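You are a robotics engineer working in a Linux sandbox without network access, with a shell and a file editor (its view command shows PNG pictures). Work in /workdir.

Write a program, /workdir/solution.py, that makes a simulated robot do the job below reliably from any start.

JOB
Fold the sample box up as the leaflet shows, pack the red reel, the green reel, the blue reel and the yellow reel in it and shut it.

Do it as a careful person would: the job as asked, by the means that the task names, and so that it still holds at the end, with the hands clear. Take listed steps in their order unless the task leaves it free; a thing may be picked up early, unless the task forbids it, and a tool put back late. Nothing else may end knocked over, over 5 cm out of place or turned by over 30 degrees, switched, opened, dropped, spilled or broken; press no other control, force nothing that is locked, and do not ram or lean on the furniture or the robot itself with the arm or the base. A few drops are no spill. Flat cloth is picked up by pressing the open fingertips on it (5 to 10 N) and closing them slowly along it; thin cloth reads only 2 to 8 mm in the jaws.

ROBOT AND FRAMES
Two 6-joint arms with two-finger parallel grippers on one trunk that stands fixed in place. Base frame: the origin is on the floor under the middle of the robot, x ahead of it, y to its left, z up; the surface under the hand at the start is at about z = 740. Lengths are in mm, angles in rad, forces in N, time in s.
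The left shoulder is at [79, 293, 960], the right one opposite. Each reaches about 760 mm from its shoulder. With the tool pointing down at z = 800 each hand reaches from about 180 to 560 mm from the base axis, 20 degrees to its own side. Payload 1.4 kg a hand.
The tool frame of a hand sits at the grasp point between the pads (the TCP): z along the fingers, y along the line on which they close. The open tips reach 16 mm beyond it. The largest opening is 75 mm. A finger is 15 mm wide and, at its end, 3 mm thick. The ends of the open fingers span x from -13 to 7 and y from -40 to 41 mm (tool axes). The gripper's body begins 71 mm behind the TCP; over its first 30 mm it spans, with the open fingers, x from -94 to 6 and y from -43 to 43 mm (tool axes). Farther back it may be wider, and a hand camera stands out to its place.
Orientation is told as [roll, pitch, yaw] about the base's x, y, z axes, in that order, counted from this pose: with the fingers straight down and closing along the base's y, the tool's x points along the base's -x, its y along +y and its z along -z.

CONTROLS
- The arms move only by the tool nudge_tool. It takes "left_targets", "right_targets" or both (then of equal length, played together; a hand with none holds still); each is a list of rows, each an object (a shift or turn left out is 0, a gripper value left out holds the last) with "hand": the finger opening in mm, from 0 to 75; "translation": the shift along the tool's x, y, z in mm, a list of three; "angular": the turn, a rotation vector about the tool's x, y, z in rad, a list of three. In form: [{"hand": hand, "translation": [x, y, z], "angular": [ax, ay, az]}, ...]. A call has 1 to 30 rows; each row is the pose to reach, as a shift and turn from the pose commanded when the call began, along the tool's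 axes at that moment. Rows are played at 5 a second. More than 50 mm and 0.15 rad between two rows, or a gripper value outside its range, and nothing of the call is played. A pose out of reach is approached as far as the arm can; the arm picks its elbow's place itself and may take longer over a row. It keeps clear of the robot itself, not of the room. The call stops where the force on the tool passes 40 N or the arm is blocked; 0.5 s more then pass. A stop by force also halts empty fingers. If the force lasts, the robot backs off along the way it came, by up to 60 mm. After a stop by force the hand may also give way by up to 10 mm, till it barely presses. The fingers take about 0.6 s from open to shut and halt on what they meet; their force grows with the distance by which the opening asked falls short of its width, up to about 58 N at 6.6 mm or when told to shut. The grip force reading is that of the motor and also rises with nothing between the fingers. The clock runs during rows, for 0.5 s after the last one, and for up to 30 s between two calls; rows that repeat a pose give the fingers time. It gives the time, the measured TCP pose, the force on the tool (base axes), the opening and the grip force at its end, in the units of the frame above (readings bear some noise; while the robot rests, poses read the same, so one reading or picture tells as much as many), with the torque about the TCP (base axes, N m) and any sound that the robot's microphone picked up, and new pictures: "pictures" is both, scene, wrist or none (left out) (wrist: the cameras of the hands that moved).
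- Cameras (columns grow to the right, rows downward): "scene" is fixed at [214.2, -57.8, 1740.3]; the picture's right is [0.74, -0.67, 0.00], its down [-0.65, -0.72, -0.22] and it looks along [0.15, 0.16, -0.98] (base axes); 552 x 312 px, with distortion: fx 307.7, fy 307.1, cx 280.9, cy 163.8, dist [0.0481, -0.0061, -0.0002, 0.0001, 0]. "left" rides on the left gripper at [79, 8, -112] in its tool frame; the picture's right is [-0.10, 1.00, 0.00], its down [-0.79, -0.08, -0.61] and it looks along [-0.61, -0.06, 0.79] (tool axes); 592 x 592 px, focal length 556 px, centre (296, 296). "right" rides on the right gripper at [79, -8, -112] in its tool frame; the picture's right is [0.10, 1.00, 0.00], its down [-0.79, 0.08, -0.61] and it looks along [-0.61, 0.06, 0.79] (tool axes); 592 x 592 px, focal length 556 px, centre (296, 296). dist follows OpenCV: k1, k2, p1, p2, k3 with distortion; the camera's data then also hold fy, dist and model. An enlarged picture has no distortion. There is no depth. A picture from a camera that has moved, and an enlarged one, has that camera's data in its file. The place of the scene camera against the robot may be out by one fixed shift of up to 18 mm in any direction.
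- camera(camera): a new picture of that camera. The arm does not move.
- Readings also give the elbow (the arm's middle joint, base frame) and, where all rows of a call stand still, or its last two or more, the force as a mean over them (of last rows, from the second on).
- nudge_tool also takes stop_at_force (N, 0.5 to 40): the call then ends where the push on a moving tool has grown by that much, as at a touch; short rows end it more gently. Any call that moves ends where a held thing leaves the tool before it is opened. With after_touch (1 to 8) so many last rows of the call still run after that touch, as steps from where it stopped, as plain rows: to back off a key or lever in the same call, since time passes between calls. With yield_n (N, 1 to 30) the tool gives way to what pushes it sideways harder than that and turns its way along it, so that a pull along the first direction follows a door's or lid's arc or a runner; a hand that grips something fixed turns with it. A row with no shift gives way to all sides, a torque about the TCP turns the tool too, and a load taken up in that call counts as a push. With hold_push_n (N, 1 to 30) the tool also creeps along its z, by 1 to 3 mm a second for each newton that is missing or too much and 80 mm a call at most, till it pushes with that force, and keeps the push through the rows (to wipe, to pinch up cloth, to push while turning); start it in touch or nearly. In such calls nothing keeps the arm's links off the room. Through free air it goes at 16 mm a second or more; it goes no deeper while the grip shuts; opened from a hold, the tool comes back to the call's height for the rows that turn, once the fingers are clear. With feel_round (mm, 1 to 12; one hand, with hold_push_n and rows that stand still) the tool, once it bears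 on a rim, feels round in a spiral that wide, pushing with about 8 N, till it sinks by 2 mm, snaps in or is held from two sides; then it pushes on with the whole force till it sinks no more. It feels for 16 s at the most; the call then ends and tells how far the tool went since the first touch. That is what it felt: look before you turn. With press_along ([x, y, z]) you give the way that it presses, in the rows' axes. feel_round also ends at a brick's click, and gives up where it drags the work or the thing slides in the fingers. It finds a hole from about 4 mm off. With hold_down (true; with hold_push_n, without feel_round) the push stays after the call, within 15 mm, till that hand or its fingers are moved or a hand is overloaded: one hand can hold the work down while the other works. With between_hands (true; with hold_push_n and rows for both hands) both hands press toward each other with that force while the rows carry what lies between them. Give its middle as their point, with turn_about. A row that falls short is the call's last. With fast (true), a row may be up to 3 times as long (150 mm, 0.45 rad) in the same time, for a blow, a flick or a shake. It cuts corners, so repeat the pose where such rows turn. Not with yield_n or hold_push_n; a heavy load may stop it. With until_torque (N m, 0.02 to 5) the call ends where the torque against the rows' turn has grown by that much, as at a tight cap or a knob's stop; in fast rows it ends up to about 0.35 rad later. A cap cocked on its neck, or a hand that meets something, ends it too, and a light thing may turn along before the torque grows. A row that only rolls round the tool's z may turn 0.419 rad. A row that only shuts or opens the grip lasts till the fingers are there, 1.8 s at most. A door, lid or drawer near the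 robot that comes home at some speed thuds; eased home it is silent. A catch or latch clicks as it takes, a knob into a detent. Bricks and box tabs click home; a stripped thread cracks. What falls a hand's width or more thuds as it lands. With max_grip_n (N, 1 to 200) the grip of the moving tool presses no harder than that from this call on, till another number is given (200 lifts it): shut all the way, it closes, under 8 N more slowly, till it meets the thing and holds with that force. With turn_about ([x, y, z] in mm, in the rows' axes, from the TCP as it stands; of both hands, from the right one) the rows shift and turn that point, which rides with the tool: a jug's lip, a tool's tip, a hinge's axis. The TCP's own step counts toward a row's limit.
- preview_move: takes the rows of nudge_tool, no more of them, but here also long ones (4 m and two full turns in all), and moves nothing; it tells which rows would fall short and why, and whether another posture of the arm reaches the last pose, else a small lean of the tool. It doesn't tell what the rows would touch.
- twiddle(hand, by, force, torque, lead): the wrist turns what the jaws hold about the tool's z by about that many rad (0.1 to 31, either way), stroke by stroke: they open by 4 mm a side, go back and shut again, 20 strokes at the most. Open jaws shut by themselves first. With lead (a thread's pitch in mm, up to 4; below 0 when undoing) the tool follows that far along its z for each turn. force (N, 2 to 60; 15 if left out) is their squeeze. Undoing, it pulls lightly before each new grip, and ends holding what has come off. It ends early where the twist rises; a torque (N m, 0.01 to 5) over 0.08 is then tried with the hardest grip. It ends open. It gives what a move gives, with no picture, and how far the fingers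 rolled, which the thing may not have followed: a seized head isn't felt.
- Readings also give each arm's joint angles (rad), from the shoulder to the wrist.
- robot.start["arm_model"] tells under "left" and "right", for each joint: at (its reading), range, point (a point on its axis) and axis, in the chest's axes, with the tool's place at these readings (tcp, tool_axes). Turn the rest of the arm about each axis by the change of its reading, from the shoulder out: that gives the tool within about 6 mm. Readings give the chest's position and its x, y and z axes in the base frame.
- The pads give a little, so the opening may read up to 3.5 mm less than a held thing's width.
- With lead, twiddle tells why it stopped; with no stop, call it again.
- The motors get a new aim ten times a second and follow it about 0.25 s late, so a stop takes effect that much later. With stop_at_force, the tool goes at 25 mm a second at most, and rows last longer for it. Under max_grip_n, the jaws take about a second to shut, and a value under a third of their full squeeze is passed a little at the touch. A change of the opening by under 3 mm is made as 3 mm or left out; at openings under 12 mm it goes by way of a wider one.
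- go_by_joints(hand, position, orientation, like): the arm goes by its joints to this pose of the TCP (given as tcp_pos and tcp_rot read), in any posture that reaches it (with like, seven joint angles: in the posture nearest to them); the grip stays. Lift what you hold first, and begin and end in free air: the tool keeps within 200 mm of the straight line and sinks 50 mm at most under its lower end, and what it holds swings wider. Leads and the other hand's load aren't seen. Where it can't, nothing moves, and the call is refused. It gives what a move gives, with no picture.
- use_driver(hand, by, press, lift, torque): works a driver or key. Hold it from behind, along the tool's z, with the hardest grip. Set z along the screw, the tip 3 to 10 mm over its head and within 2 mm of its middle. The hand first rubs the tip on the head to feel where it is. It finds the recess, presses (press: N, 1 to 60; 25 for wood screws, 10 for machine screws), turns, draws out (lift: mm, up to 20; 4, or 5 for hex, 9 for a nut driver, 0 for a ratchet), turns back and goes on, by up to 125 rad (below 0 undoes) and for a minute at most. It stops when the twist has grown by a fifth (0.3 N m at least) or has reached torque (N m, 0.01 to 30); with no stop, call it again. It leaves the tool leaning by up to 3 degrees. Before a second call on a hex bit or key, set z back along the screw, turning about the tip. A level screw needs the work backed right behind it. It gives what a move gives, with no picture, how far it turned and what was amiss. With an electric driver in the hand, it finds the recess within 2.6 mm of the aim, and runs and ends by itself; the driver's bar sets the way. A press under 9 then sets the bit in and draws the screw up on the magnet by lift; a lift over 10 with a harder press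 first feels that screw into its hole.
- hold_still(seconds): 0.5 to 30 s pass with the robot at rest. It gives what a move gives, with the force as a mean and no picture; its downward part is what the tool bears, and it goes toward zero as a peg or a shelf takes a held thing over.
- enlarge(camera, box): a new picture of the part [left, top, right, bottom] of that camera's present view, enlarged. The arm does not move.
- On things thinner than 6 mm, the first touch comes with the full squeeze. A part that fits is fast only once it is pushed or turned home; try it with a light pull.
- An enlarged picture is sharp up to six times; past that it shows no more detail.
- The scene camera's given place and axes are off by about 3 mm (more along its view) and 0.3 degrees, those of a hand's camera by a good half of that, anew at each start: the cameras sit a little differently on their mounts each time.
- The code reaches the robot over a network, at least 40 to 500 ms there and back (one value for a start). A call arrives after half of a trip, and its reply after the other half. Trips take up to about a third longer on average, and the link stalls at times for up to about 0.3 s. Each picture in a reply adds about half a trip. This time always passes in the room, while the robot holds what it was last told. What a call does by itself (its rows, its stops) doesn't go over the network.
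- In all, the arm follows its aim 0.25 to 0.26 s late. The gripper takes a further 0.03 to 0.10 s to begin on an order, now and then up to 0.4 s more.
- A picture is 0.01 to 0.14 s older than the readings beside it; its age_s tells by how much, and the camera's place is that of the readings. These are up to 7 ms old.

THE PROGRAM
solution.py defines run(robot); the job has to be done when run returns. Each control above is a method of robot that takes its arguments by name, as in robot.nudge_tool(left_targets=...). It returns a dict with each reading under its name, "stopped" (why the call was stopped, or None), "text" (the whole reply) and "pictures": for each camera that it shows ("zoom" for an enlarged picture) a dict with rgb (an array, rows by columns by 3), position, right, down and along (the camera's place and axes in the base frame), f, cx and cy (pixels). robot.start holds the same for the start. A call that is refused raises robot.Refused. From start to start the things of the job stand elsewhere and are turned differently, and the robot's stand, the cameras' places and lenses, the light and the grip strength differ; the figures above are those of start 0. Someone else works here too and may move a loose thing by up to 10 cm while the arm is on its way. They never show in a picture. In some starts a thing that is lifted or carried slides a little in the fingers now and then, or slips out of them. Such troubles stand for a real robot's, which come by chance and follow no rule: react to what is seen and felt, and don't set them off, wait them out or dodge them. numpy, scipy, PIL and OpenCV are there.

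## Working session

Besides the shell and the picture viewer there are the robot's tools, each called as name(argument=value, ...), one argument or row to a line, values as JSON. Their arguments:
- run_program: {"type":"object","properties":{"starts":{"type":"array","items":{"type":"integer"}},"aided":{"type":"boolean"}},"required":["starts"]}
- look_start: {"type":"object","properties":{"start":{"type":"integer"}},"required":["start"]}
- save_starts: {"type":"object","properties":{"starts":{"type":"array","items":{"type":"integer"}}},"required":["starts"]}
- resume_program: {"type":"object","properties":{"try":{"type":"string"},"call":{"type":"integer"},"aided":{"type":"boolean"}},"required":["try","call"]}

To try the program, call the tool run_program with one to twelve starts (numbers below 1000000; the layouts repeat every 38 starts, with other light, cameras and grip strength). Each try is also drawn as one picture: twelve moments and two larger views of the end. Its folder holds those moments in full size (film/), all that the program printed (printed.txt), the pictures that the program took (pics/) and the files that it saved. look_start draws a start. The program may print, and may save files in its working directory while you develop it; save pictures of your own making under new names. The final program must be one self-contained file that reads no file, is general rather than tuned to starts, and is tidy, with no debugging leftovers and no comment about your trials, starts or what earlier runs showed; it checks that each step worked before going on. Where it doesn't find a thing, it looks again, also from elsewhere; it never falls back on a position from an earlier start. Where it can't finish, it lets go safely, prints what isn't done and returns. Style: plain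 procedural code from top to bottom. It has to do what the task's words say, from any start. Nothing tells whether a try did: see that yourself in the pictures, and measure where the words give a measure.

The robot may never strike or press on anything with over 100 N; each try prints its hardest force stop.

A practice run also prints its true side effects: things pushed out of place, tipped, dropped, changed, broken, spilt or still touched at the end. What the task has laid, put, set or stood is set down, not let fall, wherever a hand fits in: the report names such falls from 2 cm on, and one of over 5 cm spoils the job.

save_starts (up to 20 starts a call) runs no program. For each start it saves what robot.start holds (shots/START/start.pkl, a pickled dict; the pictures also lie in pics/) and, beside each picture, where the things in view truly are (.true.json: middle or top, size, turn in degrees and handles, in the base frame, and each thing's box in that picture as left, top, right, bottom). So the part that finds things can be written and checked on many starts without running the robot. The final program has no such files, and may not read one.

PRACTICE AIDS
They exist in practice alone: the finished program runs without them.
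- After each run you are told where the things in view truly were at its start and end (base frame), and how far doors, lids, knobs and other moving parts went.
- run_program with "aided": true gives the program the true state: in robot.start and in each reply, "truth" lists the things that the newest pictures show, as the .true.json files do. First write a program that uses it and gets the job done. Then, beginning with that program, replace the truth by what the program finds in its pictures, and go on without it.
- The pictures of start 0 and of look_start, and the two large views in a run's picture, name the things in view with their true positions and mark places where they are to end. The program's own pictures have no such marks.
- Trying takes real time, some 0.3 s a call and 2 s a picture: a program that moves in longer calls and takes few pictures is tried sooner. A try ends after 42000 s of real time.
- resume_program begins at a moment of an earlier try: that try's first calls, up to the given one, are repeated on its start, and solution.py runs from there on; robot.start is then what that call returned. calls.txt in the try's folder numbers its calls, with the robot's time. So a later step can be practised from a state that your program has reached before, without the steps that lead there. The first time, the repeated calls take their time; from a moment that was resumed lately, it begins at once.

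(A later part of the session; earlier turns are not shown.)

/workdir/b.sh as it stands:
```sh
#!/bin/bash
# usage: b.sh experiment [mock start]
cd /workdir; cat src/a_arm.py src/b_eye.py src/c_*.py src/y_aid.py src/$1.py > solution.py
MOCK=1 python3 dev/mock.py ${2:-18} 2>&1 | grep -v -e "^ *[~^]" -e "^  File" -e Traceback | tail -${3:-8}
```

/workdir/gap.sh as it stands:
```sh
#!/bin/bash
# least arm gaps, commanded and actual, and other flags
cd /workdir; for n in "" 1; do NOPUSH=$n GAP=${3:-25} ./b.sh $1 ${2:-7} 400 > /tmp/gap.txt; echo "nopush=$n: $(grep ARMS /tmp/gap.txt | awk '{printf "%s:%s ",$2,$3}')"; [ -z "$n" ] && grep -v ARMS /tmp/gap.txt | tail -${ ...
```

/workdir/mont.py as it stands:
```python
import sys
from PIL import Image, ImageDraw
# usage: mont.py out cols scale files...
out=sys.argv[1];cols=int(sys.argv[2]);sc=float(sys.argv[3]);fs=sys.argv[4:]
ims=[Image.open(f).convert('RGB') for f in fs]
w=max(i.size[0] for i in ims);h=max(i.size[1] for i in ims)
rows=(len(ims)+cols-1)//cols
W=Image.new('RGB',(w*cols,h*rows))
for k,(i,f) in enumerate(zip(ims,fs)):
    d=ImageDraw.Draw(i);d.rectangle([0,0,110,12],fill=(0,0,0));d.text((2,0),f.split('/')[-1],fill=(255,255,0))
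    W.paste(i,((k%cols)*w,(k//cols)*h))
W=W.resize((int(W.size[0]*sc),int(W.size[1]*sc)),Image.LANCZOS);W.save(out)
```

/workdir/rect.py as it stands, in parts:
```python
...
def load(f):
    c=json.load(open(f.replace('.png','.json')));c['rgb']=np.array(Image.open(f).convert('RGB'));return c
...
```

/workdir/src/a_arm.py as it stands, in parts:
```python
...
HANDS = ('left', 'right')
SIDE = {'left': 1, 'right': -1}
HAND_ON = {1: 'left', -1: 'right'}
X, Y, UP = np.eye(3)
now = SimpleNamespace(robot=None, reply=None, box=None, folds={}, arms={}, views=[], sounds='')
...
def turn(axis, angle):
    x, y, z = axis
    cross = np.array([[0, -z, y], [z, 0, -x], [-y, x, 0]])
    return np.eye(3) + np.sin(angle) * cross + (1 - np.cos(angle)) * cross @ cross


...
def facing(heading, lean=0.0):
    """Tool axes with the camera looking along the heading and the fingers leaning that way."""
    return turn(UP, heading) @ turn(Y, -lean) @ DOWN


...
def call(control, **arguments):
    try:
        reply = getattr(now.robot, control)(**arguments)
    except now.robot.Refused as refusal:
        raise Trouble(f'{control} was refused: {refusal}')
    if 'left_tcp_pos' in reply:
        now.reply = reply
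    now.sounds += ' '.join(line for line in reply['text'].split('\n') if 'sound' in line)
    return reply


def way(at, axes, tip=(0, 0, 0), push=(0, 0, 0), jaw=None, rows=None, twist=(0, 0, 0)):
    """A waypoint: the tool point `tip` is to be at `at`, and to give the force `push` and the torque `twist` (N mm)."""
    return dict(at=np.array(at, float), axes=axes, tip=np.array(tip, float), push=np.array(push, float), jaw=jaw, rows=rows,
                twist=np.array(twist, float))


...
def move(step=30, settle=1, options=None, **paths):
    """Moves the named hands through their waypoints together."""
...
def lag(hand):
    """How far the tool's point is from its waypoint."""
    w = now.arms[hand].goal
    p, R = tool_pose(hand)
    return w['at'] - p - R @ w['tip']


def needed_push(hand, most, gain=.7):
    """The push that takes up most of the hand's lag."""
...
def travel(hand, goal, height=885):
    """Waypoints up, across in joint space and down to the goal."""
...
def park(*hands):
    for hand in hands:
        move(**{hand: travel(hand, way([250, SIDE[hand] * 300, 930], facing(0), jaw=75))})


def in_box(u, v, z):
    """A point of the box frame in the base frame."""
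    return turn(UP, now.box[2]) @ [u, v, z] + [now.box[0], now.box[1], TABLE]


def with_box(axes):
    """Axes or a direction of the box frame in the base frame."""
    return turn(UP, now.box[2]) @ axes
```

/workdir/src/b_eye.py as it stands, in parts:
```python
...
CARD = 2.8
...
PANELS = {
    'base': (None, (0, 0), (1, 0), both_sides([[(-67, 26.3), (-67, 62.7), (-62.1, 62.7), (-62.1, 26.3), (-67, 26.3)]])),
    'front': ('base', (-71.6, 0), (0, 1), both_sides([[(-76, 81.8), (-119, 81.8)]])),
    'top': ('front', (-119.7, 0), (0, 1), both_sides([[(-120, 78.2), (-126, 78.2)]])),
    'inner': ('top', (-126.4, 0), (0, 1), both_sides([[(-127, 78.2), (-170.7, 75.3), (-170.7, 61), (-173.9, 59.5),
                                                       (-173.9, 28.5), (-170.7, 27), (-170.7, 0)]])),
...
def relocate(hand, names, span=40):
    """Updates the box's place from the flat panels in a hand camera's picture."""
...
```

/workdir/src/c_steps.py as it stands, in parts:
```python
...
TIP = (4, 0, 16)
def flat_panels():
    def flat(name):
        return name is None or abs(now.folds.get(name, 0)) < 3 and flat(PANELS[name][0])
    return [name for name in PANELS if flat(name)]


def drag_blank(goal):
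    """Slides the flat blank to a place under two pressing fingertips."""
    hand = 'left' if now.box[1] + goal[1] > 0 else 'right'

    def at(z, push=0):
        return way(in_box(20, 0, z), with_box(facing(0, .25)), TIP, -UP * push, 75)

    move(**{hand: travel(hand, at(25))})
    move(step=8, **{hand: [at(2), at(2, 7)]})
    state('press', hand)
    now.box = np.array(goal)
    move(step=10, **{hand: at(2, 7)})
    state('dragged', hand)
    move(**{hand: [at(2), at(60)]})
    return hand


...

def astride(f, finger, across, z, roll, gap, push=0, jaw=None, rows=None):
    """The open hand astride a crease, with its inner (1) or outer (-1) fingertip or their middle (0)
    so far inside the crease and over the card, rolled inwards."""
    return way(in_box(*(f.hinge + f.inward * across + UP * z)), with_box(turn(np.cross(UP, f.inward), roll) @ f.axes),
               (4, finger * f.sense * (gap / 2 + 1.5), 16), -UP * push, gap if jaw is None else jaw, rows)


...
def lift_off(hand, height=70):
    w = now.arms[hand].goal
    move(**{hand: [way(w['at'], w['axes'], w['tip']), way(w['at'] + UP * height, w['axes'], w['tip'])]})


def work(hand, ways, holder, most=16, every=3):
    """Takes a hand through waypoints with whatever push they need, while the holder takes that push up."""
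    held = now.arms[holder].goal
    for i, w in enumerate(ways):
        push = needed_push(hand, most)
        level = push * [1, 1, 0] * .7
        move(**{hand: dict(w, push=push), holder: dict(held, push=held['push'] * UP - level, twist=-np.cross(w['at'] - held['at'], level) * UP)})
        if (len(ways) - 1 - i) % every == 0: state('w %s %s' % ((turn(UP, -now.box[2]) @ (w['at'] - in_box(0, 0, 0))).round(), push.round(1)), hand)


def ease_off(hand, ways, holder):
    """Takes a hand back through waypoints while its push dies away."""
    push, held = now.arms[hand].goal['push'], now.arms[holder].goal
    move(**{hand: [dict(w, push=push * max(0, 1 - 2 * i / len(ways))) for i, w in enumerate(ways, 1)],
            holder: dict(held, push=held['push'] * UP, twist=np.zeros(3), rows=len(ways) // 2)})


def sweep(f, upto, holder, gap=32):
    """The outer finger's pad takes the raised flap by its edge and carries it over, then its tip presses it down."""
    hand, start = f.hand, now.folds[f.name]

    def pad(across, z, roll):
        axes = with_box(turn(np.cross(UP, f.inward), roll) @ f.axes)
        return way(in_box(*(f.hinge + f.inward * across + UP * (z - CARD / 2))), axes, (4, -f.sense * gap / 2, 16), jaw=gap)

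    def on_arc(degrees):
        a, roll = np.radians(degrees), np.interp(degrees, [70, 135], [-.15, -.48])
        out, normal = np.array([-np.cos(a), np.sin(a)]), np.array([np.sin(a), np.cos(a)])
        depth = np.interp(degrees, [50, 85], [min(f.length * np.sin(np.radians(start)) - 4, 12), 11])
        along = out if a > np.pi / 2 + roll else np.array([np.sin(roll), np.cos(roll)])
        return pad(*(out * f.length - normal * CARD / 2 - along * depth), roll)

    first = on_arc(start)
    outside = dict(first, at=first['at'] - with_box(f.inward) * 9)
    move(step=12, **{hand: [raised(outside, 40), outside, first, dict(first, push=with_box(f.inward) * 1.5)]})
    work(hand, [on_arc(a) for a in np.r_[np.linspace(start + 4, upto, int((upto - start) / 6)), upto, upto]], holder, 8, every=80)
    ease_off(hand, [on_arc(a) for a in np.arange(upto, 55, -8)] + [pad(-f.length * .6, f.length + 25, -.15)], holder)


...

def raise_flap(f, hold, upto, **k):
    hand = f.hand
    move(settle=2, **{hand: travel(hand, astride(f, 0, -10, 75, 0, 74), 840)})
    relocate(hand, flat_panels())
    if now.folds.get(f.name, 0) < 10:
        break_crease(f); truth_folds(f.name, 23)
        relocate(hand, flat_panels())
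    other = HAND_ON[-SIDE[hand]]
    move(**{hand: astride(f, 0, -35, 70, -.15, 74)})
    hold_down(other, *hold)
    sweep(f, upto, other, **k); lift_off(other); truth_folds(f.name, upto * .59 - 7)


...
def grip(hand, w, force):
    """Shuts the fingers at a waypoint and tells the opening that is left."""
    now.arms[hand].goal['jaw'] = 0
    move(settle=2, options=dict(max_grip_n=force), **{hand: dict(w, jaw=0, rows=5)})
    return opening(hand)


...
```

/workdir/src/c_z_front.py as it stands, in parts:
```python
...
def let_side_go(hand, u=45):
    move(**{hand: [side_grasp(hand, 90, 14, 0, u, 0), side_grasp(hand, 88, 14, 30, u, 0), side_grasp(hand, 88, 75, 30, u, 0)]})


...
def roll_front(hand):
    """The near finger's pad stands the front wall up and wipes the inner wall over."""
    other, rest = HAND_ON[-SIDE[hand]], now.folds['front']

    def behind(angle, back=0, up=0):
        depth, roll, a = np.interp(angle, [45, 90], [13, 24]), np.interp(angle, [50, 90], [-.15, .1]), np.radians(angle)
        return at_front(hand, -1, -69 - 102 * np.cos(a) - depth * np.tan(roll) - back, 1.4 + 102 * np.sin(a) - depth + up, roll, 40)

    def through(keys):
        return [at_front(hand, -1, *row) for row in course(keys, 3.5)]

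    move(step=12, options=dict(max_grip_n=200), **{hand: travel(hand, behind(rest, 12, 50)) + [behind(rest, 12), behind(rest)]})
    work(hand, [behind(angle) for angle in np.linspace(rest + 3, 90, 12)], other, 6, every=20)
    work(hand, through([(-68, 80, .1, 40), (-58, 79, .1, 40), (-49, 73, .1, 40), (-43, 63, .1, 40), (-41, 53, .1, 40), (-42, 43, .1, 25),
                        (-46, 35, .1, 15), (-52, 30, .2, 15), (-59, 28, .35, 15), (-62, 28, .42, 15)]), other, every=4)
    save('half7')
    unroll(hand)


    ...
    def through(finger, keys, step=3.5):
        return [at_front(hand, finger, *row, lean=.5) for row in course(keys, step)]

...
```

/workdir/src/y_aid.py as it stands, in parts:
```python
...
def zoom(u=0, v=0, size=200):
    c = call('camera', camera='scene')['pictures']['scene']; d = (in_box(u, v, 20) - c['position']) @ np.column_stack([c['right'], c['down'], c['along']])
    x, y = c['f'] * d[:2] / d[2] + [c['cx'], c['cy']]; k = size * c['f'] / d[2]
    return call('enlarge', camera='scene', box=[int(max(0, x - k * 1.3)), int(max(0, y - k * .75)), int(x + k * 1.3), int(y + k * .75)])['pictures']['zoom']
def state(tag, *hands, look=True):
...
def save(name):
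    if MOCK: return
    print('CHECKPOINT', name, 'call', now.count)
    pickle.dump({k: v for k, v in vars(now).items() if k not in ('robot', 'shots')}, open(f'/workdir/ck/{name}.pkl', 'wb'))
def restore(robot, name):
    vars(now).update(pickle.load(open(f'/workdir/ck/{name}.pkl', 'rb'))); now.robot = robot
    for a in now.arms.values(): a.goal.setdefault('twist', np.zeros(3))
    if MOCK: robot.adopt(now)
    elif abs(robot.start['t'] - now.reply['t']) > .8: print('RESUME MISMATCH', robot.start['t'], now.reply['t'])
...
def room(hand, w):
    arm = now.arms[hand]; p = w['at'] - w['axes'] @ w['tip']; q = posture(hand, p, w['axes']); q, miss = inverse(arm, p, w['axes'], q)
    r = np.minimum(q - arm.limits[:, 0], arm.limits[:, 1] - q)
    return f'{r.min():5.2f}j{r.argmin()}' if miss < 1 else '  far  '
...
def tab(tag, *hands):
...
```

resume_program(
  try="068_start7",
  call=237,
  aided=true,
)

```text
start 7: the program ran to its end; ended at 533 s after 23 calls; force stops 0; side effects: none; picture: runs/074_start7/film.png
truly, at the start (base frame, mm): sample box middle [306.0, -21.0, 741.0], turned -90.0 degrees; reel middle [336.0, 304.0, 754.0], turned 93.0 degrees; sample box inside top [307.0, -21.0, 743.0], turned -90.0 degrees; reel middle [246.0, 299.0, 754.0], turned 93.0 degrees; reel middle [303.0, -382.0, 754.0], turned -19.0 degrees; reel middle [332.0, -297.0, 754.0], turned -19.0 degrees; sample box left side middle [305.0, 85.0, 741.0], turned to -0.0 degrees (shut 90.0, open 0.0); sample box right back ear middle [401.0, -126.0, 741.0], turned to 0.0 degrees (shut 90.0, open 0.0); sample box right side middle [306.0, -126.0, 741.0], turned to -0.0 degrees (shut 90.0, open 0.0); sample box left back ear middle [400.0, 85.0, 741.0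], turned to 0.0 degrees (shut 90.0, open 0.0); sample box left front ear middle [207.0, 84.0, 741.0], turned to -0.0 degrees (shut 90.0, open 0.0); sample box back wall middle [401.0, -20.0, 741.0], turned to -0.0 degrees (shut 90.0, open 0.0); sample box right lid wing middle [495.0, -115.0, 741.0], turned to 0.0 degrees (shut 90.0, open 0.0); sample box right front ear middle [209.0, -127.0, 741.0], turned to -0.0 degrees (shut 90.0, open 0.0); sample box front wall middle [210.0, -21.0, 741.0], turned to -0.0 degrees (shut 90.0, open 0.0); second sample tray middle [318.0, -340.0, 746.0], turned -19.0 degrees
truly, at the end (base frame, mm): sample box middle [388.0, -16.0, 742.0], turned -91.0 degrees; reel middle [336.0, 304.0, 754.0], turned 93.0 degrees; sample box inside top [390.0, -16.0, 743.0], turned -91.0 degrees; reel middle [246.0, 299.0, 754.0], turned 93.0 degrees; reel middle [303.0, -382.0, 754.0], turned -19.0 degrees; reel middle [332.0, -297.0, 754.0], turned -19.0 degrees; first sample tray middle [291.0, 301.0, 746.0], turned 93.0 degrees; second sample tray middle [318.0, -340.0, 746.0], turned -19.0 degrees; sample box right front ear middle [313.0, -73.0, 770.0], turned to 79.0 degrees (shut 90.0, open 0.0); sample box right side middle [387.0, -102.0, 765.0], turned to 79.2 degrees (shut 90.0, open 0.0); sample box left front ear middle [321.0, 44.0, 772.0], turned to 89.6 degrees (shut 90.0, open 0.0); sample box inner wall middle [309.0, -15.0, 795.0], turned to 63.5 degrees (shut 90.0, open 0.0); sample box left side middle [389.0, 71.0, 765.0], turned to 76.6 degrees (shut 90.0, open 0.0); sample box wall top middle [287.0, -15.0, 783.0], turned to 42.7 degrees (shut 90.0, open 0.0); sample box front wall middle [301.0, -15.0, 760.0],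 turned to 51.5 degrees (shut 90.0, open 0.0); sample box right back ear middle [453.0, -77.0, 770.0], turned to 94.9 degrees (shut 90.0, open 0.0)
truly, parts that move: sample box left side turns from 90 (shut) to 0 (open) degrees: -0 at the start, -0 to 92 on the way, 76.6 at the end; sample box right back ear turns from 90 (shut) to 0 (open) degrees: 0 at the start, 0 to 94.9 on the way, 94.9 at the end; sample box right side turns from 90 (shut) to 0 (open) degrees: -0 at the start, -0 to 88.3 on the way, 79.2 at the end; sample box left back ear turns from 90 (shut) to 0 (open) degrees: 0 at the start, 0 to 95.3 on the way, 95.3 at the end; sample box left front ear turns from 90 (shut) to 0 (open) degrees: -0 at the start, -0 to 89.6 on the way, 89.6 at the end; sample box back wall turns from 90 (shut) to 0 (open) degrees: -0 at the start, -0 to 0.2 on the way, -0 at the end; sample box right lid wing turns from 90 (shut) to 0 (open) degrees: 0 at the start, 0 to 0 on the way, 0 at the end; sample box right front ear turns from 90 (shut) to 0 (open) degrees: -0 at the start, -0 to 89.6 on the way, 79 at the end
F 10 3 #242 r e[7,0,4] F[11,1,0] o0.0 g44 | 380,-18,741 y0 t0 inner=100 rfe=90 top=73 
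      f/t/i 89.2 72.6 100.4 tab [-59.5   4.5]
F 12 4 #244 r e[3,1,3] F[12,2,-1] o0.0 g43 | 379,-17,742 y-1 t0 inner=105 top=71 
      f/t/i 89.5 70.7 104.6 tab [-61.4   4.5]
       {'inner': '0@[7,3,16]'}
F 13 5 #246 r e[0,1,4] F[12,2,0] o0.0 g44 | 379,-17,742 y-1 t0 front=90 inner=110 
      f/t/i 89.9 69.9 110.1 tab [-65.3   4.3]
       {'top': '2@[7,15,-22]', 'inner': '0@[7,3,16]', 'right front ear': '3@[7,3,16]'}
CHECKPOINT home7 call 246
F 12 -3 #248 r e[-1,2,3] F[12,3,2] o0.0 g44 | 379,-17,741 y-1 t0  
      f/t/i 90.0 69.7 110.3 tab [-65.3   4.3]
       {'front': '5@[7,3,16]', 'top': '1@[7,15,-22]', 'inner': '-1@[7,3,16]', 'right front ear': '2@[7,3,16]'}
F 12 -7 #250 r e[-1,-1,0] F[11,2,5] o0.0 g43 | 379,-17,741 y-1 t0  
      f/t/i 90.0 69.7 110.3 tab [-65.3   4.3]
       {'front': '4@[7,3,16]', 'top': '0@[7,16,-26]', 'inner': '-1@[7,3,16]', 'right side': '4@[7,-22,-44]', 'right front ear': '1@[7,3,16]'}
F 12 -11 #252 r e[-1,-5,-5] F[8,3,8] o0.0 g43 | 379,-17,741 y-1 t0  
      f/t/i 90.0 69.7 110.4 tab [-65.4   4.3]
       {'base': '2@[7,-3,16]', 'front': '5@[7,3,16]', 'top': '0@[7,18,-32]', 'inner': '-1@[7,4,14]', 'right side': '-1@[7,-23,-46]', 'right front ear': '2@[7,3,16]'}
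off #254 | 379,-17,741 y-1 t0 front=52 inner=64 rfe=79 rs=79 top=43 
      f/t/i 51.7 42.7 63.6 tab [-56.9  63.6]
free #256 | 388,-16,742 y-1 t0 ls=77 
      f/t/i 51.5 42.7 63.5 tab [-57.1  63.7]
```

```bash
cd /workdir; python3 - <<'E'
import json,glob,numpy as np,collections
D=collections.defaultdict(list)
for n in range(20):
    T={}
    for f in glob.glob(f'shots/{n}/pics/*.true.json'):
        for t in json.load(open(f))['things']: T[t['name']]=t
    b=T.get('sample box')
    ax=[np.array(t['axis'][:2])*np.sign(t['axis'][0] if 'side' in k or 'wing' in k else t['axis'][1]) for k,t in T.items() if 'axis' in t]
    if not b: continue
    a=np.radians(b['yaw']+90);u=np.array([np.cos(a),np.sin(a)]);c=np.array(b['centre'][:2])
    for k,t in T.items():
        if any(w in k for w in('inner','wall top','front wall','flap')):
            D[k+' pivot'].append((np.array(t['pivot'][:2])-c)@u);D[k+' centre'].append((np.array(t['centre'][:2])-c)@u)
            if 'handles' in t:D[k+' handle'].append((np.array(t['handles'][0][:2])-c)@u)
    print(n,b['size'],end=' ')
print()
for k,v in sorted(D.items()):print(k,len(v),np.round(np.mean(v),2),np.round(np.std(v),2))
E
ls runs/043_start7/pics | grep png | head -30
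```

```text
0 [163.0, 143.0, 3.0] 1 [163.0, 143.0, 3.0] 2 [163.0, 143.0, 3.0] 3 [163.0, 143.0, 3.0] 4 [163.0, 143.0, 3.0] 5 [163.0, 143.0, 3.0] 6 [163.0, 143.0, 3.0] 7 [163.0, 143.0, 3.0] 8 [163.0, 143.0, 3.0] 9 [163.0, 143.0, 3.0] 10 [163.0, 143.0, 3.0] 11 [163.0, 143.0, 3.0] 12 [163.0, 143.0, 3.0] 13 [163.0, 143.0, 3.0] 14 [163.0, 143.0, 3.0] 15 [163.0, 143.0, 3.0] 16 [163.0, 143.0, 3.0] 17 [163.0, 143.0, 3.0] 18 [163.0, 143.0, 3.0] 19 [163.0, 143.0, 3.0] 
near end flap centre 1 -229.63 0.0
near end flap handle 1 -211.66 0.0
near end flap pivot 1 -250.23 0.0
sample box front wall centre 19 -95.89 0.36
sample box front wall pivot 19 -71.7 0.41
sample box inner wall centre 17 -150.28 0.36
sample box inner wall handle 17 -165.78 0.38
sample box inner wall pivot 17 -126.43 0.41
sample box wall top centre 17 -123.23 0.32
sample box wall top pivot 17 -119.68 0.38
000_left.png
000_right.png
000_scene.png
006_scene.png
008_left.png
011_left.png
013_left.png
016_left.png
018_left.png
021_left.png
025_left.png
029_right.png
032_right.png
034_right.png
037_right.png
040_right.png
043_right.png
047_right.png
051_left.png
056_scene.png
058_scene.png
060_scene.png
061_left.png
065_scene.png
067_scene.png
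069_scene.png
071_scene.png
073_scene.png
075_scene.png
078_scene.png
```

```bash
cd /workdir; python3 mont.py pics/a.png 3 0.8 runs/043_start7/pics/0{08,18,21}_left.png
```

```text
(no output)
```

View /workdir/pics/a.png

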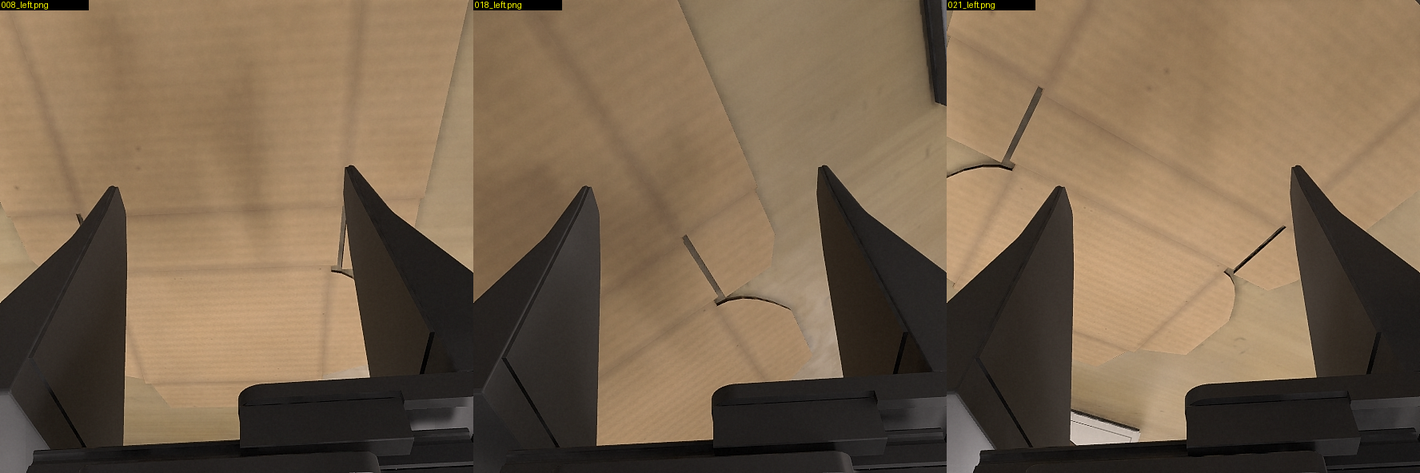

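```bash
cd /workdir; python3 mont.py pics/a.png 3 0.8 runs/043_start7/pics/0{11,25}_left.png runs/043_start7/pics/047_right.png
```

```text
(no output)
```

View /workdir/pics/a.png

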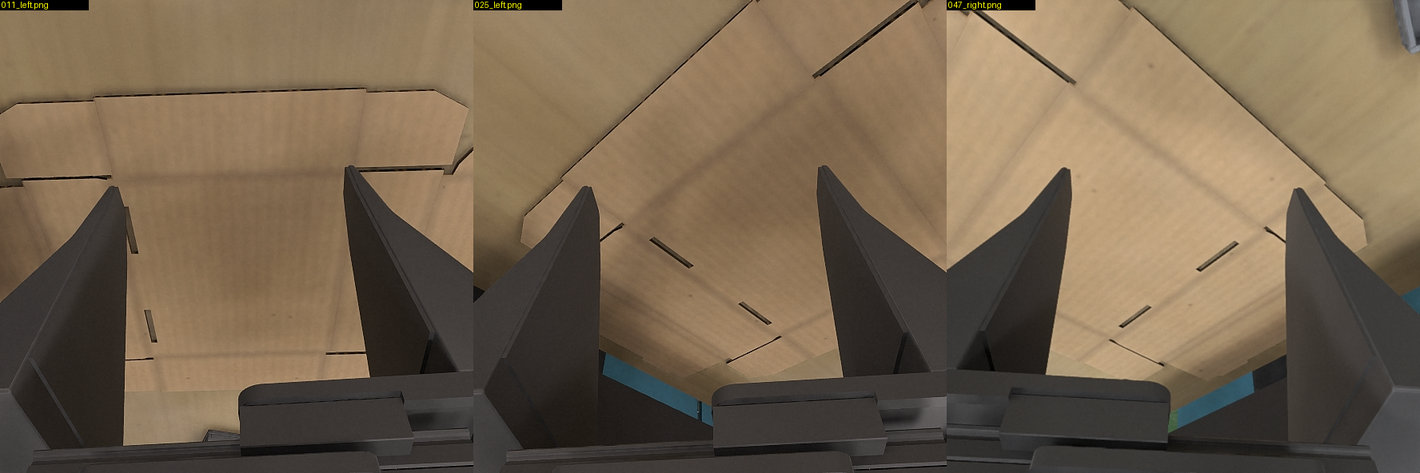

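```bash
cd /workdir; python3 - <<'E'
s=open('src/c_steps.py').read()
a=s.index("def work("); b=s.index("def ease_off(")
s=s[:a]+'''def work(hand, ways, holder=None, most=16, every=3):
    """Takes a hand through waypoints with whatever push they need, while the holder takes that push up."""
    held = holder and now.arms[holder].goal
    for i, w in enumerate(ways):
        paths = {hand: dict(w, push=needed_push(hand, most))}
        if holder:
            level = paths[hand]['push'] * [1, 1, 0] * .7
            paths[holder] = dict(held, push=held['push'] * UP - level, twist=-np.cross(w['at'] - held['at'], level) * UP)
        move(**paths)
        if (len(ways) - 1 - i) % every == 0: state('w %s %s' % ((turn(UP, -now.box[2]) @ (w['at'] - in_box(0, 0, 0))).round(), paths[hand]['push'].round(1)), hand)


def stay(hand, push):
    """The waypoint where a hand has really got to."""
    w = now.arms[hand].goal
    return dict(w, at=w['at'] - lag(hand), push=np.array(push, float), twist=np.zeros(3), rows=3)


'''+s[b:]
open('src/c_steps.py','w').write(s)
s=open('src/c_z_front.py').read()
a=s.index("    work(hand, through([(-68, 80")
s=s[:a]+'''    work(hand, through([(-68, 80, .1, 40), (-58, 79, .1, 40), (-49, 73, .1, 40), (-43, 63, .1, 40), (-40, 53, .1, 40), (-39, 44, .1, 25),
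                        (-39, 38, .1, 15)]), other, every=5)
    move(**{hand: stay(hand, -UP * 6), other: stay(other, -UP * 10)}); tab('stay', hand)
    let_side_go(other); tab('free', hand)
    save('half7')


def lock_front(hand):
    """The far fingertip takes the inner wall over and turns it down, and a rolling pinch sets its tabs in their slots."""
    other, s = HAND_ON[-SIDE[hand]], SIDE[hand]

    def pinch(angle, roll=.12, clear=0, up=0, push=0, shut=False):
        a = np.radians(angle)
        u, z = -66 + 35 * np.cos(a) + 1.5 * np.sin(a), 51.5 - 35 * np.sin(a) + 1.5 * np.cos(a)
        jaw = (u + 73.5) * np.cos(roll) + (50 - z) * np.sin(roll) + clear
        axes = with_box(turn(Y, roll) @ facing(-s * np.pi / 2, .55))
        return way(in_box(u, s * 42, z + up), axes, (6, s * jaw / 2, 16), -UP * push, 0 if shut else jaw)

    move(step=12, options=dict(max_grip_n=25), **{hand: travel(hand, pinch(22, 0, 16, 40), 860) + [pinch(22, 0, 16)]}); tab('over', hand, other)
    move(**{hand: [pinch(a, .05, 12, push=np.interp(a, [22, 30], [0, 4])) for a in (26, 30, 34)], other: stay(other, -UP * 2)}); tab('took', hand, other)
    lift_off(other, 60); tab('alone', hand); park(other)
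    for a in np.arange(38, 84, 6):
        move(**{hand: pinch(a, .12, np.interp(a, [34, 52], [12, 0]), push=4)})
        if a in (50, 68, 80): tab('arc %d' % a, hand)
    grip(hand, pinch(90, push=4), 25); tab('pinched', hand); save('home7')
    for roll in .2, .28, .36:
        move(**{hand: dict(pinch(90, roll, up=-(roll - .12) * 12, push=7, shut=True), rows=3)}); tab('roll %.2f' % roll, hand)
    move(**{hand: [pinch(90, .12, shut=True), pinch(90, 0, 25), pinch(90, 0, 25, 70)]})
'''
open('src/c_z_front.py','w').write(s)
E
cat > src/e5.py <<'E'
def run(robot):
    restore(robot, 'held7')
    roll_front('right')
    lock_front('left'); tab('off')
    park(*HANDS); zoom()
E
./gap.sh e5 7 20; ./b.sh e5 7
```

```text
nopush=: 34:19 
mock ok 55 calls
nopush=1: 34:11 36:15 37:14 
mock ok 55 calls
```

resume_program(
  try="065_start7",
  call=192,
  aided=true,
)

```text
start 7: the program ran to its end; ended at 540 s after 75 calls; force stops 0; side effects: none; picture: runs/075_start7/film.png
truly, at the start (base frame, mm): sample box middle [306.0, -21.0, 741.0], turned -90.0 degrees; reel middle [336.0, 304.0, 754.0], turned 93.0 degrees; sample box inside top [307.0, -21.0, 743.0], turned -90.0 degrees; reel middle [246.0, 299.0, 754.0], turned 93.0 degrees; reel middle [303.0, -382.0, 754.0], turned -19.0 degrees; reel middle [332.0, -297.0, 754.0], turned -19.0 degrees; sample box left side middle [305.0, 85.0, 741.0], turned to -0.0 degrees (shut 90.0, open 0.0); sample box right back ear middle [401.0, -126.0, 741.0], turned to 0.0 degrees (shut 90.0, open 0.0); sample box right side middle [306.0, -126.0, 741.0], turned to -0.0 degrees (shut 90.0, open 0.0); sample box left back ear middle [400.0, 85.0, 741.0], turned to 0.0 degrees (shut 90.0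, open 0.0); sample box left front ear middle [207.0, 84.0, 741.0], turned to -0.0 degrees (shut 90.0, open 0.0); sample box back wall middle [401.0, -20.0, 741.0], turned to -0.0 degrees (shut 90.0, open 0.0); sample box right lid wing middle [495.0, -115.0, 741.0], turned to 0.0 degrees (shut 90.0, open 0.0); sample box right front ear middle [209.0, -127.0, 741.0], turned to -0.0 degrees (shut 90.0, open 0.0); sample box front wall middle [210.0, -21.0, 741.0], turned to -0.0 degrees (shut 90.0, open 0.0); second sample tray middle [318.0, -340.0, 746.0], turned -19.0 degrees
truly, at the end (base frame, mm): sample box middle [374.0, -19.0, 742.0], turned -89.0 degrees; reel middle [336.0, 304.0, 754.0], turned 93.0 degrees; sample box inside top [376.0, -19.0, 743.0], turned -89.0 degrees; reel middle [246.0, 299.0, 754.0], turned 93.0 degrees; reel middle [303.0, -382.0, 754.0], turned -19.0 degrees; reel middle [332.0, -297.0, 754.0], turned -19.0 degrees; first sample tray middle [291.0, 301.0, 746.0], turned 93.0 degrees; second sample tray middle [318.0, -340.0, 746.0], turned -19.0 degrees; sample box right side middle [376.0, -101.0, 766.0], turned to 89.8 degrees (shut 90.0, open 0.0); sample box wall top middle [306.0, -20.0, 790.0], turned to 81.1 degrees (shut 90.0, open 0.0); sample box left side middle [373.0, 63.0, 766.0], turned to 88.9 degrees (shut 90.0, open 0.0); sample box left front ear middle [305.0, 32.0, 766.0], turned to 89.6 degrees (shut 90.0, open 0.0); sample box front wall middle [303.0, -21.0, 766.0], turned to 89.5 degrees (shut 90.0, open 0.0); sample box inner wall middle [310.0, -20.0, 767.0], turned to 98.0 degrees (shut 90.0, open 0.0); sample box right back ear middle [441.0, -73.0, 766.0], turned to 94.6 degrees (shut 90.0, open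 0.0); sample box left back ear middle [440.0, 37.0, 766.0], turned to 94.9 degrees (shut 90.0, open 0.0)
truly, parts that move: sample box left side turns from 90 (shut) to 0 (open) degrees: -0 at the start, -0 to 92 on the way, 88.9 at the end; sample box right back ear turns from 90 (shut) to 0 (open) degrees: 0 at the start, 0 to 95 on the way, 94.6 at the end; sample box right side turns from 90 (shut) to 0 (open) degrees: -0 at the start, -0 to 90 on the way, 89.8 at the end; sample box left back ear turns from 90 (shut) to 0 (open) degrees: 0 at the start, 0 to 95.3 on the way, 94.9 at the end; sample box left front ear turns from 90 (shut) to 0 (open) degrees: -0 at the start, -0 to 93.4 on the way, 89.6 at the end; sample box back wall turns from 90 (shut) to 0 (open) degrees: -0 at the start, -0.1 to 0.1 on the way, -0.1 at the end; sample box right lid wing turns from 90 (shut) to 0 (open) degrees: 0 at the start, 0 to 0.1 on the way, 0 at the end; sample box right front ear turns from 90 (shut) to 0 (open) degrees: -0 at the start, -0 to -0 on the way, -0 at the end
w [-71. -46.  79.] [ 1.3 -0.7 -0. ] #207 r e[-1,0,1] F[-5,0,1] o40.3 g1 | 381,-19,741 y1 t0 front=84 inner=6 
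w [-61. -46.  79.] [ 1.5 -0.3 -1. ] #211 r e[-1,0,1] F[-6,0,1] o40.3 g1 | 381,-19,741 y1 t0 front=91 top=6 
w [-47. -46.  70.] [ 3.3  1.2 -4.7] #217 r e[1,0,1] F[-5,-2,5] o40.3 g2 | 381,-19,741 y1 t0 inner=13 top=32 
w [-41. -46.  55.] [ 2.3  1.6 -5.4] #223 r e[3,1,3] F[-5,-3,6] o40.3 g2 | 381,-19,741 y1 t0 rs=77 top=62 
w [-39. -46.  38.] [ 0.9  2.3 -7.6] #229 r e[13,3,-4] F[3,0,5] o14.8 g0 | 381,-19,741 y1 t0 inner=48 rs=87 top=70 
stay #231 r e[1,-1,-5] F[-5,0,4] o14.8 g0 | 381,-19,741 y1 t0 inner=51 
      f/t/i 89.6 71.4 51.2 tab [-25.4  26.4]
free #233 r e[2,-2,-5] F[-2,0,3] o14.8 g0 | 384,-18,741 y-1 t0 front=86 ls=89 top=75 
      f/t/i 86.4 74.6 49.7 tab [-27.4  27.3]
CHECKPOINT half7 call 233
over #235 l e[-2,2,-2] F[0,1,1] o56.6 g0 r e[2,-2,-6] F[-3,0,3] o14.8 g0 | 384,-18,741 y-1 t0  
      f/t/i 86.5 74.9 49.7 tab [-27.5  27. ]
took #237 l e[0,1,-3] F[0,0,5] o49.4 g1 r e[1,-3,-7] F[-1,1,0] o14.8 g0 | 381,-18,741 y-1 t0 inner=47 top=82 
      f/t/i 87.0 82.3 47.0 tab [-29.3  22.6]
alone #239 l e[0,1,-3] F[1,-1,4] o49.4 g0 | 381,-18,741 y-1 t0  
      f/t/i 87.0 82.5 47.0 tab [-29.3  22.4]
arc 50 #244 l e[0,2,-1] F[-2,1,5] o35.3 g1 | 375,-17,741 y0 t0 front=89 rs=89 top=88 
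      f/t/i 89.2 87.9 46.1 tab [-31.   17.3]
arc 68 #248 l e[1,1,-1] F[2,0,6] o24.7 g1 | 376,-17,741 y0 t0 inner=57 top=98 
      f/t/i 90.5 97.6 57.1 tab [-44.6   5.4]
arc 80 #251 l e[4,1,1] F[3,1,7] o21.3 g17 | 377,-17,741 y0 t0 inner=70 top=90 
      f/t/i 90.5 89.7 69.9 tab [-48.3   4.8]
pinched #253 l e[1,1,2] F[-1,2,5] o10.6 g22 | 377,-17,741 y0 t0 top=70 
      f/t/i 90.5 70.2 109.8 tab [-65.3   4.2]
CHECKPOINT home7 call 255
roll 0.20 #257 l e[7,-3,2] F[-5,1,9] o11.4 g28 | 381,-20,741 y0 t0 inner=106 lfe=90 top=75 
      f/t/i 90.5 74.7 105.5 tab [-65.3   3.7]
   TEXT 258 ['heard: click, click']
roll 0.28 #259 l e[8,-2,2] F[-4,1,9] o13.3 g24 | 382,-20,741 y0 t0 inner=100 top=80 
      f/t/i 90.5 80.3 100.1 tab [-65.3   3.1]
roll 0.36 #261 l e[12,-3,3] F[-4,2,10] o15.2 g26 | 387,-21,741 y0 t0  
      f/t/i 90.5 81.2 99.3 tab [-65.4   3. ]
off #263 | 374,-19,742 y1 t0 inner=98 
      f/t/i 89.5 81.1 98.0 tab [-64.2   3.1]
```

```bash
cd /workdir; sed -i "s/if 'sound' in line/if line.startswith('heard')/" src/a_arm.py; cp src/c_z_front.py /tmp/c_z_front_ok.py
cat > src/e6.py <<'E'
def run(robot):
    restore(robot, 'held7'); now.box=np.array([0,0,0.])
    print('far pad x; rows: y, lean; columns roll -.15,0,.15,.4')
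    for x in 510,535,560,590:
      for y in 0,50:
        print(x,y,*[ '|'+' '.join(room('left',way([x,y,748],turn(Y,-roll)@facing(-np.pi/2,lean),(4,16,16))) for roll in (-.15,0,.15,.4)) for lean in (.3,.6,.8)])
    print('heading 0 wing')
    for x in 420,450,480,520,560:
      for y in 40,120:
        print(x,y,*[ '|'+' '.join(room('left',way([x,y,748],turn(X,roll)@facing(0,lean),(4,0,16))) for roll in (-.48,0,.45)) for lean in (.2,.4,.6)])
E
./b.sh e6 7 40; cat /tmp/r.py 2>/dev/null | head -40
```

```text
far pad x; rows: y, lean; columns roll -.15,0,.15,.4
510 0 |  far    0.57j3  0.88j3  1.12j5 | 0.65j3  0.95j3  1.08j5  1.05j5 | 0.75j4  0.82j4  0.89j4  1.01j4
510 50 | 0.32j3  0.68j3  0.96j3  1.04j5 | 0.67j3  0.96j3  0.98j5  0.97j5 | 0.73j4  0.79j4  0.84j4  0.94j4
535 0 |  far    0.26j2  0.77j3  1.09j5 | 0.44j3  0.83j3  1.05j5  1.03j5 | 0.75j4  0.81j4  0.88j4  0.99j4
535 50 |  far    0.56j3  0.88j3  1.01j5 | 0.52j3  0.86j3  0.96j5  0.94j5 | 0.73j4  0.78j4  0.83j4  0.92j5
560 0 |  far     far    0.63j3  1.02j1 |  far    0.68j3  0.97j1  1.00j5 | 0.49j2  0.80j4  0.87j4  0.97j4
560 50 |  far    0.31j3  0.77j3  0.99j5 |  far    0.73j3  0.94j5  0.92j5 | 0.57j3  0.78j4  0.82j4  0.90j5
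590 0 |  far     far     far    0.91j1 |  far     far    0.79j2  0.98j5 |  far    0.57j2  0.86j4  0.96j4
590 50 |  far     far    0.58j3  0.96j5 |  far    0.44j2  0.91j3  0.90j5 |  far    0.73j3  0.82j4  0.88j5
heading 0 wing
420 40 | 1.20j4  0.86j3  0.24j3 | 0.99j2  1.15j3  0.59j3 | 0.81j2  1.13j2  0.83j4
420 120 | 1.11j2  1.00j3  0.58j3 | 0.86j2  1.10j2  0.89j3 | 0.66j2  0.88j2  0.85j4
450 40 | 1.18j4  0.78j3   far   | 1.13j2  1.10j3  0.53j3 | 0.93j2  1.19j4  0.84j4
450 120 | 1.12j4  0.93j3  0.51j3 | 1.00j2  1.24j2  0.85j3 | 0.79j2  1.00j2  0.86j4
480 40 | 1.15j1  0.68j3   far   | 1.27j1  1.03j3  0.43j3 | 1.06j2  1.21j4  0.84j4
480 120 | 1.12j4  0.85j3  0.39j3 | 1.15j2  1.19j3  0.79j3 | 0.92j2  1.13j2  0.88j4
520 40 | 1.01j1  0.45j3   far   | 1.16j1  0.92j3   far   | 1.24j1  1.16j1  0.77j3
520 120 | 1.03j3  0.70j3   far   | 1.19j4  1.08j3  0.68j3 | 1.11j2  1.28j1  0.89j4
560 40 | 0.79j2   far     far   | 1.03j1  0.74j3   far   | 1.14j1  1.03j1  0.44j2
560 120 | 0.85j3  0.43j3   far   | 1.10j1  0.95j3  0.47j3 | 1.21j1  1.17j1  0.91j4
mock ok 0 calls
import cv2,numpy as np,json,sys
out=[]
for n in map(int,sys.argv[1:]):
    im=cv2.imread(f'shots/{n}/pics/000_scene.png'); c=json.load(open(f'shots/{n}/pics/000_scene.json'))
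    K=np.array([[c['f'],0,c['cx']],[0,c.get('fy',c['f']),c['cy']],[0,0,1]]); A=np.column_stack([c['right'],c['down'],c['along']]); p=np.array(c['position'])
    xs=np.arange(900,50,-2.5); ys=np.arange(450,-450,-2.5); X,Y=np.meshgrid(xs,ys,indexing='ij')
    d=(np.stack([X,Y,X*0+740],-1)-p)@A
    uv=cv2.projectPoints(d.reshape(-1,3),np.zeros(3),np.zeros(3),K,np.array(c.get('dist',[0]*5),float))[0].reshape(*X.shape,2).astype(np.float32)
    r=cv2.remap(im,uv[...,0]-.5,uv[...,1]-.5,cv2.INTER_CUBIC)
    for x in range(100,900,100):
        k=int((900-x)/2.5); r[k,::4]=(255,255,0); cv2.putText(r,str(x),(0,k),0,.35,(255,255,0))
    cv2.putText(r,str(n),(320,15),0,.6,(0,0,255),2); out.append(r)
while len(out)%4: out.append(out[0]*0)
cv2.imwrite('pics/a.png',np.vstack([np.hstack(out[i:i+4]) for i in range(0,len(out),4)]))
```

```bash
cd /workdir; python3 - <<'E'
s=open('src/c_steps.py').read()
a=s.index("def drag_blank("); b=s.index("def astride(")
s=s[:a]+'''def slide(hand, goal, u):
    """Slides the box to a place under two fingertips that press on a flat panel."""
    def at(z, push=0):
        return way(in_box(u, 0, z), with_box(facing(0, .3)), TIP, -UP * push, 75)

    move(**{hand: travel(hand, at(30), 850)})
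    move(step=8, **{hand: [at(2), at(2, 6)]})
    now.box = np.array(goal)
    move(step=10, **{hand: at(2, 6)})
    work(hand, [at(2)] * 2, down=6)
    move(**{hand: [stay(hand, (0, 0, 0)), at(70)]})


def flap(name, hand, hinge, inward, length, heading, lean):
    inward = np.array([*inward, 0.0])
    axes = facing(heading, lean)
    return SimpleNamespace(name=name, hand=hand, hinge=np.array([*hinge, CARD]), inward=inward, length=length,
                           axes=axes, sense=np.sign(axes[:, 1] @ inward))


'''+s[b:]
s=s.replace("def work(hand, ways, holder=None, most=16, every=3):","def work(hand, ways, holder=None, most=16, every=3, down=None):")
s=s.replace("""        paths = {hand: dict(w, push=needed_push(hand, most))}
""","""        push = needed_push(hand, most)
        paths = {hand: dict(w, push=push if down is None else np.r_[push[:2], -down])}
""")
s=s.replace("def sweep(f, upto, holder, gap=32):","def sweep(f, upto, holder, gap=32, rolls=(-.15, -.48)):").replace("np.interp(degrees, [70, 135], [-.15, -.48])","np.interp(degrees, [70, 135], rolls)")
s=s.replace("pad(-f.length * .6, f.length + 25, -.15)]","pad(-f.length * .6, f.length + 25, rolls[0])]")
s=s.replace("def raise_flap(f, hold, upto, **k):","def raise_flap(f, hold, upto, axes=None, **k):")
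s=s.replace("""    move(**{hand: astride(f, 0, -35, 70, -.15, 74)})
""","""    f.axes = f.axes if axes is None else axes
    move(**{hand: astride(f, 0, -30, 70, -.1, 74)})
""")
s=s.replace("return [name for name in PANELS if flat(name)]","return [name for name in PANELS if flat(name) and not (name == 'base' and now.folds.get('inner'))]")
open('src/c_steps.py','w').write(s)
E
cat > src/c_zz_lid.py <<'E'


def look_at_lid(hand):
    move(settle=2, **{hand: travel(hand, way(in_box(100, 0, 110), with_box(facing(0, .25)), jaw=75), 850)})
    relocate(hand, flat_panels())


def raise_lid_flaps():
    raise_flap(flap('tuck', 'left', (250.7, 40), (-1, 0), 39.5, -np.pi / 2, .65), (165, -40), 180, rolls=(-.1, -.1)); park(*HANDS); save('tuck7')
    for hand in HANDS:
        s = SIDE[hand]
        raise_flap(flap(hand + ' wing', hand, (190, 76.9 * s), (0, -s), 39, 0, .45), (180, -38 * s), 174, facing(0, .2)); park(*HANDS)
E
cat > src/e5.py <<'E'
def run(robot):
    restore(robot, 'home7'); hand='left'; s=1
    def pinch(angle, roll=.12, clear=0, up=0, push=0, shut=False):
        a = np.radians(angle)
        u, z = -66 + 35 * np.cos(a) + 1.5 * np.sin(a), 51.5 - 35 * np.sin(a) + 1.5 * np.cos(a)
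        jaw = (u + 73.5) * np.cos(roll) + (50 - z) * np.sin(roll) + clear
        axes = with_box(turn(Y, roll) @ facing(-s * np.pi / 2, .55))
        return way(in_box(u, s * 42, z + up), axes, (6, s * jaw / 2, 16), -UP * push, 0 if shut else jaw)
    move(**{hand: [pinch(90, roll, up=-(roll - .12) * 12, push=7, shut=True) for roll in (.16, .2, .24, .28, .32, .32)]}); tab('rolled', hand)
    move(**{hand: [pinch(90, .12, shut=True), pinch(90, 0, 25), pinch(90, 0, 25, 70)]})
    now.folds.update(front=90, top=81, inner=98, **{'left side': 90, 'right side': 90})
    look_at_lid(hand); state('seen')
    def top(z, F=0): return way(in_box(-67, 0, z), with_box(facing(0, .05)), (0, 0, 16), -UP * F, 60)
    move(left=travel('left', top(70), 850)); move(step=6, left=[top(52), top(52, 20), top(52, 20)]); tab('press', hand); move(left=[top(52), top(80)]); tab('off')
    slide(hand, (275, 0, 0), 105); look_at_lid(hand); state('slid'); save('lock7')
    raise_lid_flaps(); zoom(100); save('flaps7')
E
./gap.sh e5 7 20; ./b.sh e5 7
```

```text
nopush=: 
   room left 274 -1 [556.  40. 813.] [ 0.35  1.55 -0.1   1.55  0.95 -1.14]
    m=Mock(int(sys.argv[1]));g['run'](m);print('mock ok',m.n,'calls')
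    raise_lid_flaps(); zoom(100); save('flaps7')
    raise_flap(flap('tuck', 'left', (250.7, 40), (-1, 0), 39.5, -np.pi / 2, .65), (165, -40), 180, rolls=(-.1, -.1)); park(*HANDS); save('tuck7')
    move(**{hand: astride(f, 0, -30, 70, -.1, 74)})
    raise Trouble(f'the {hand} hand cannot reach {min(plan, key=lambda row: row.room).goal["at"].round()}')
<run_path>.Trouble: the left hand cannot reach [556.  40. 813.]
nopush=1: 
   room left 274 -1 [556.  40. 813.] [ 0.35  1.55 -0.1   1.55  0.95 -1.14]
    m=Mock(int(sys.argv[1]));g['run'](m);print('mock ok',m.n,'calls')
    raise_lid_flaps(); zoom(100); save('flaps7')
    raise_flap(flap('tuck', 'left', (250.7, 40), (-1, 0), 39.5, -np.pi / 2, .65), (165, -40), 180, rolls=(-.1, -.1)); park(*HANDS); save('tuck7')
    move(**{hand: astride(f, 0, -30, 70, -.1, 74)})
    raise Trouble(f'the {hand} hand cannot reach {min(plan, key=lambda row: row.room).goal["at"].round()}')
<run_path>.Trouble: the left hand cannot reach [556.  40. 813.]
```

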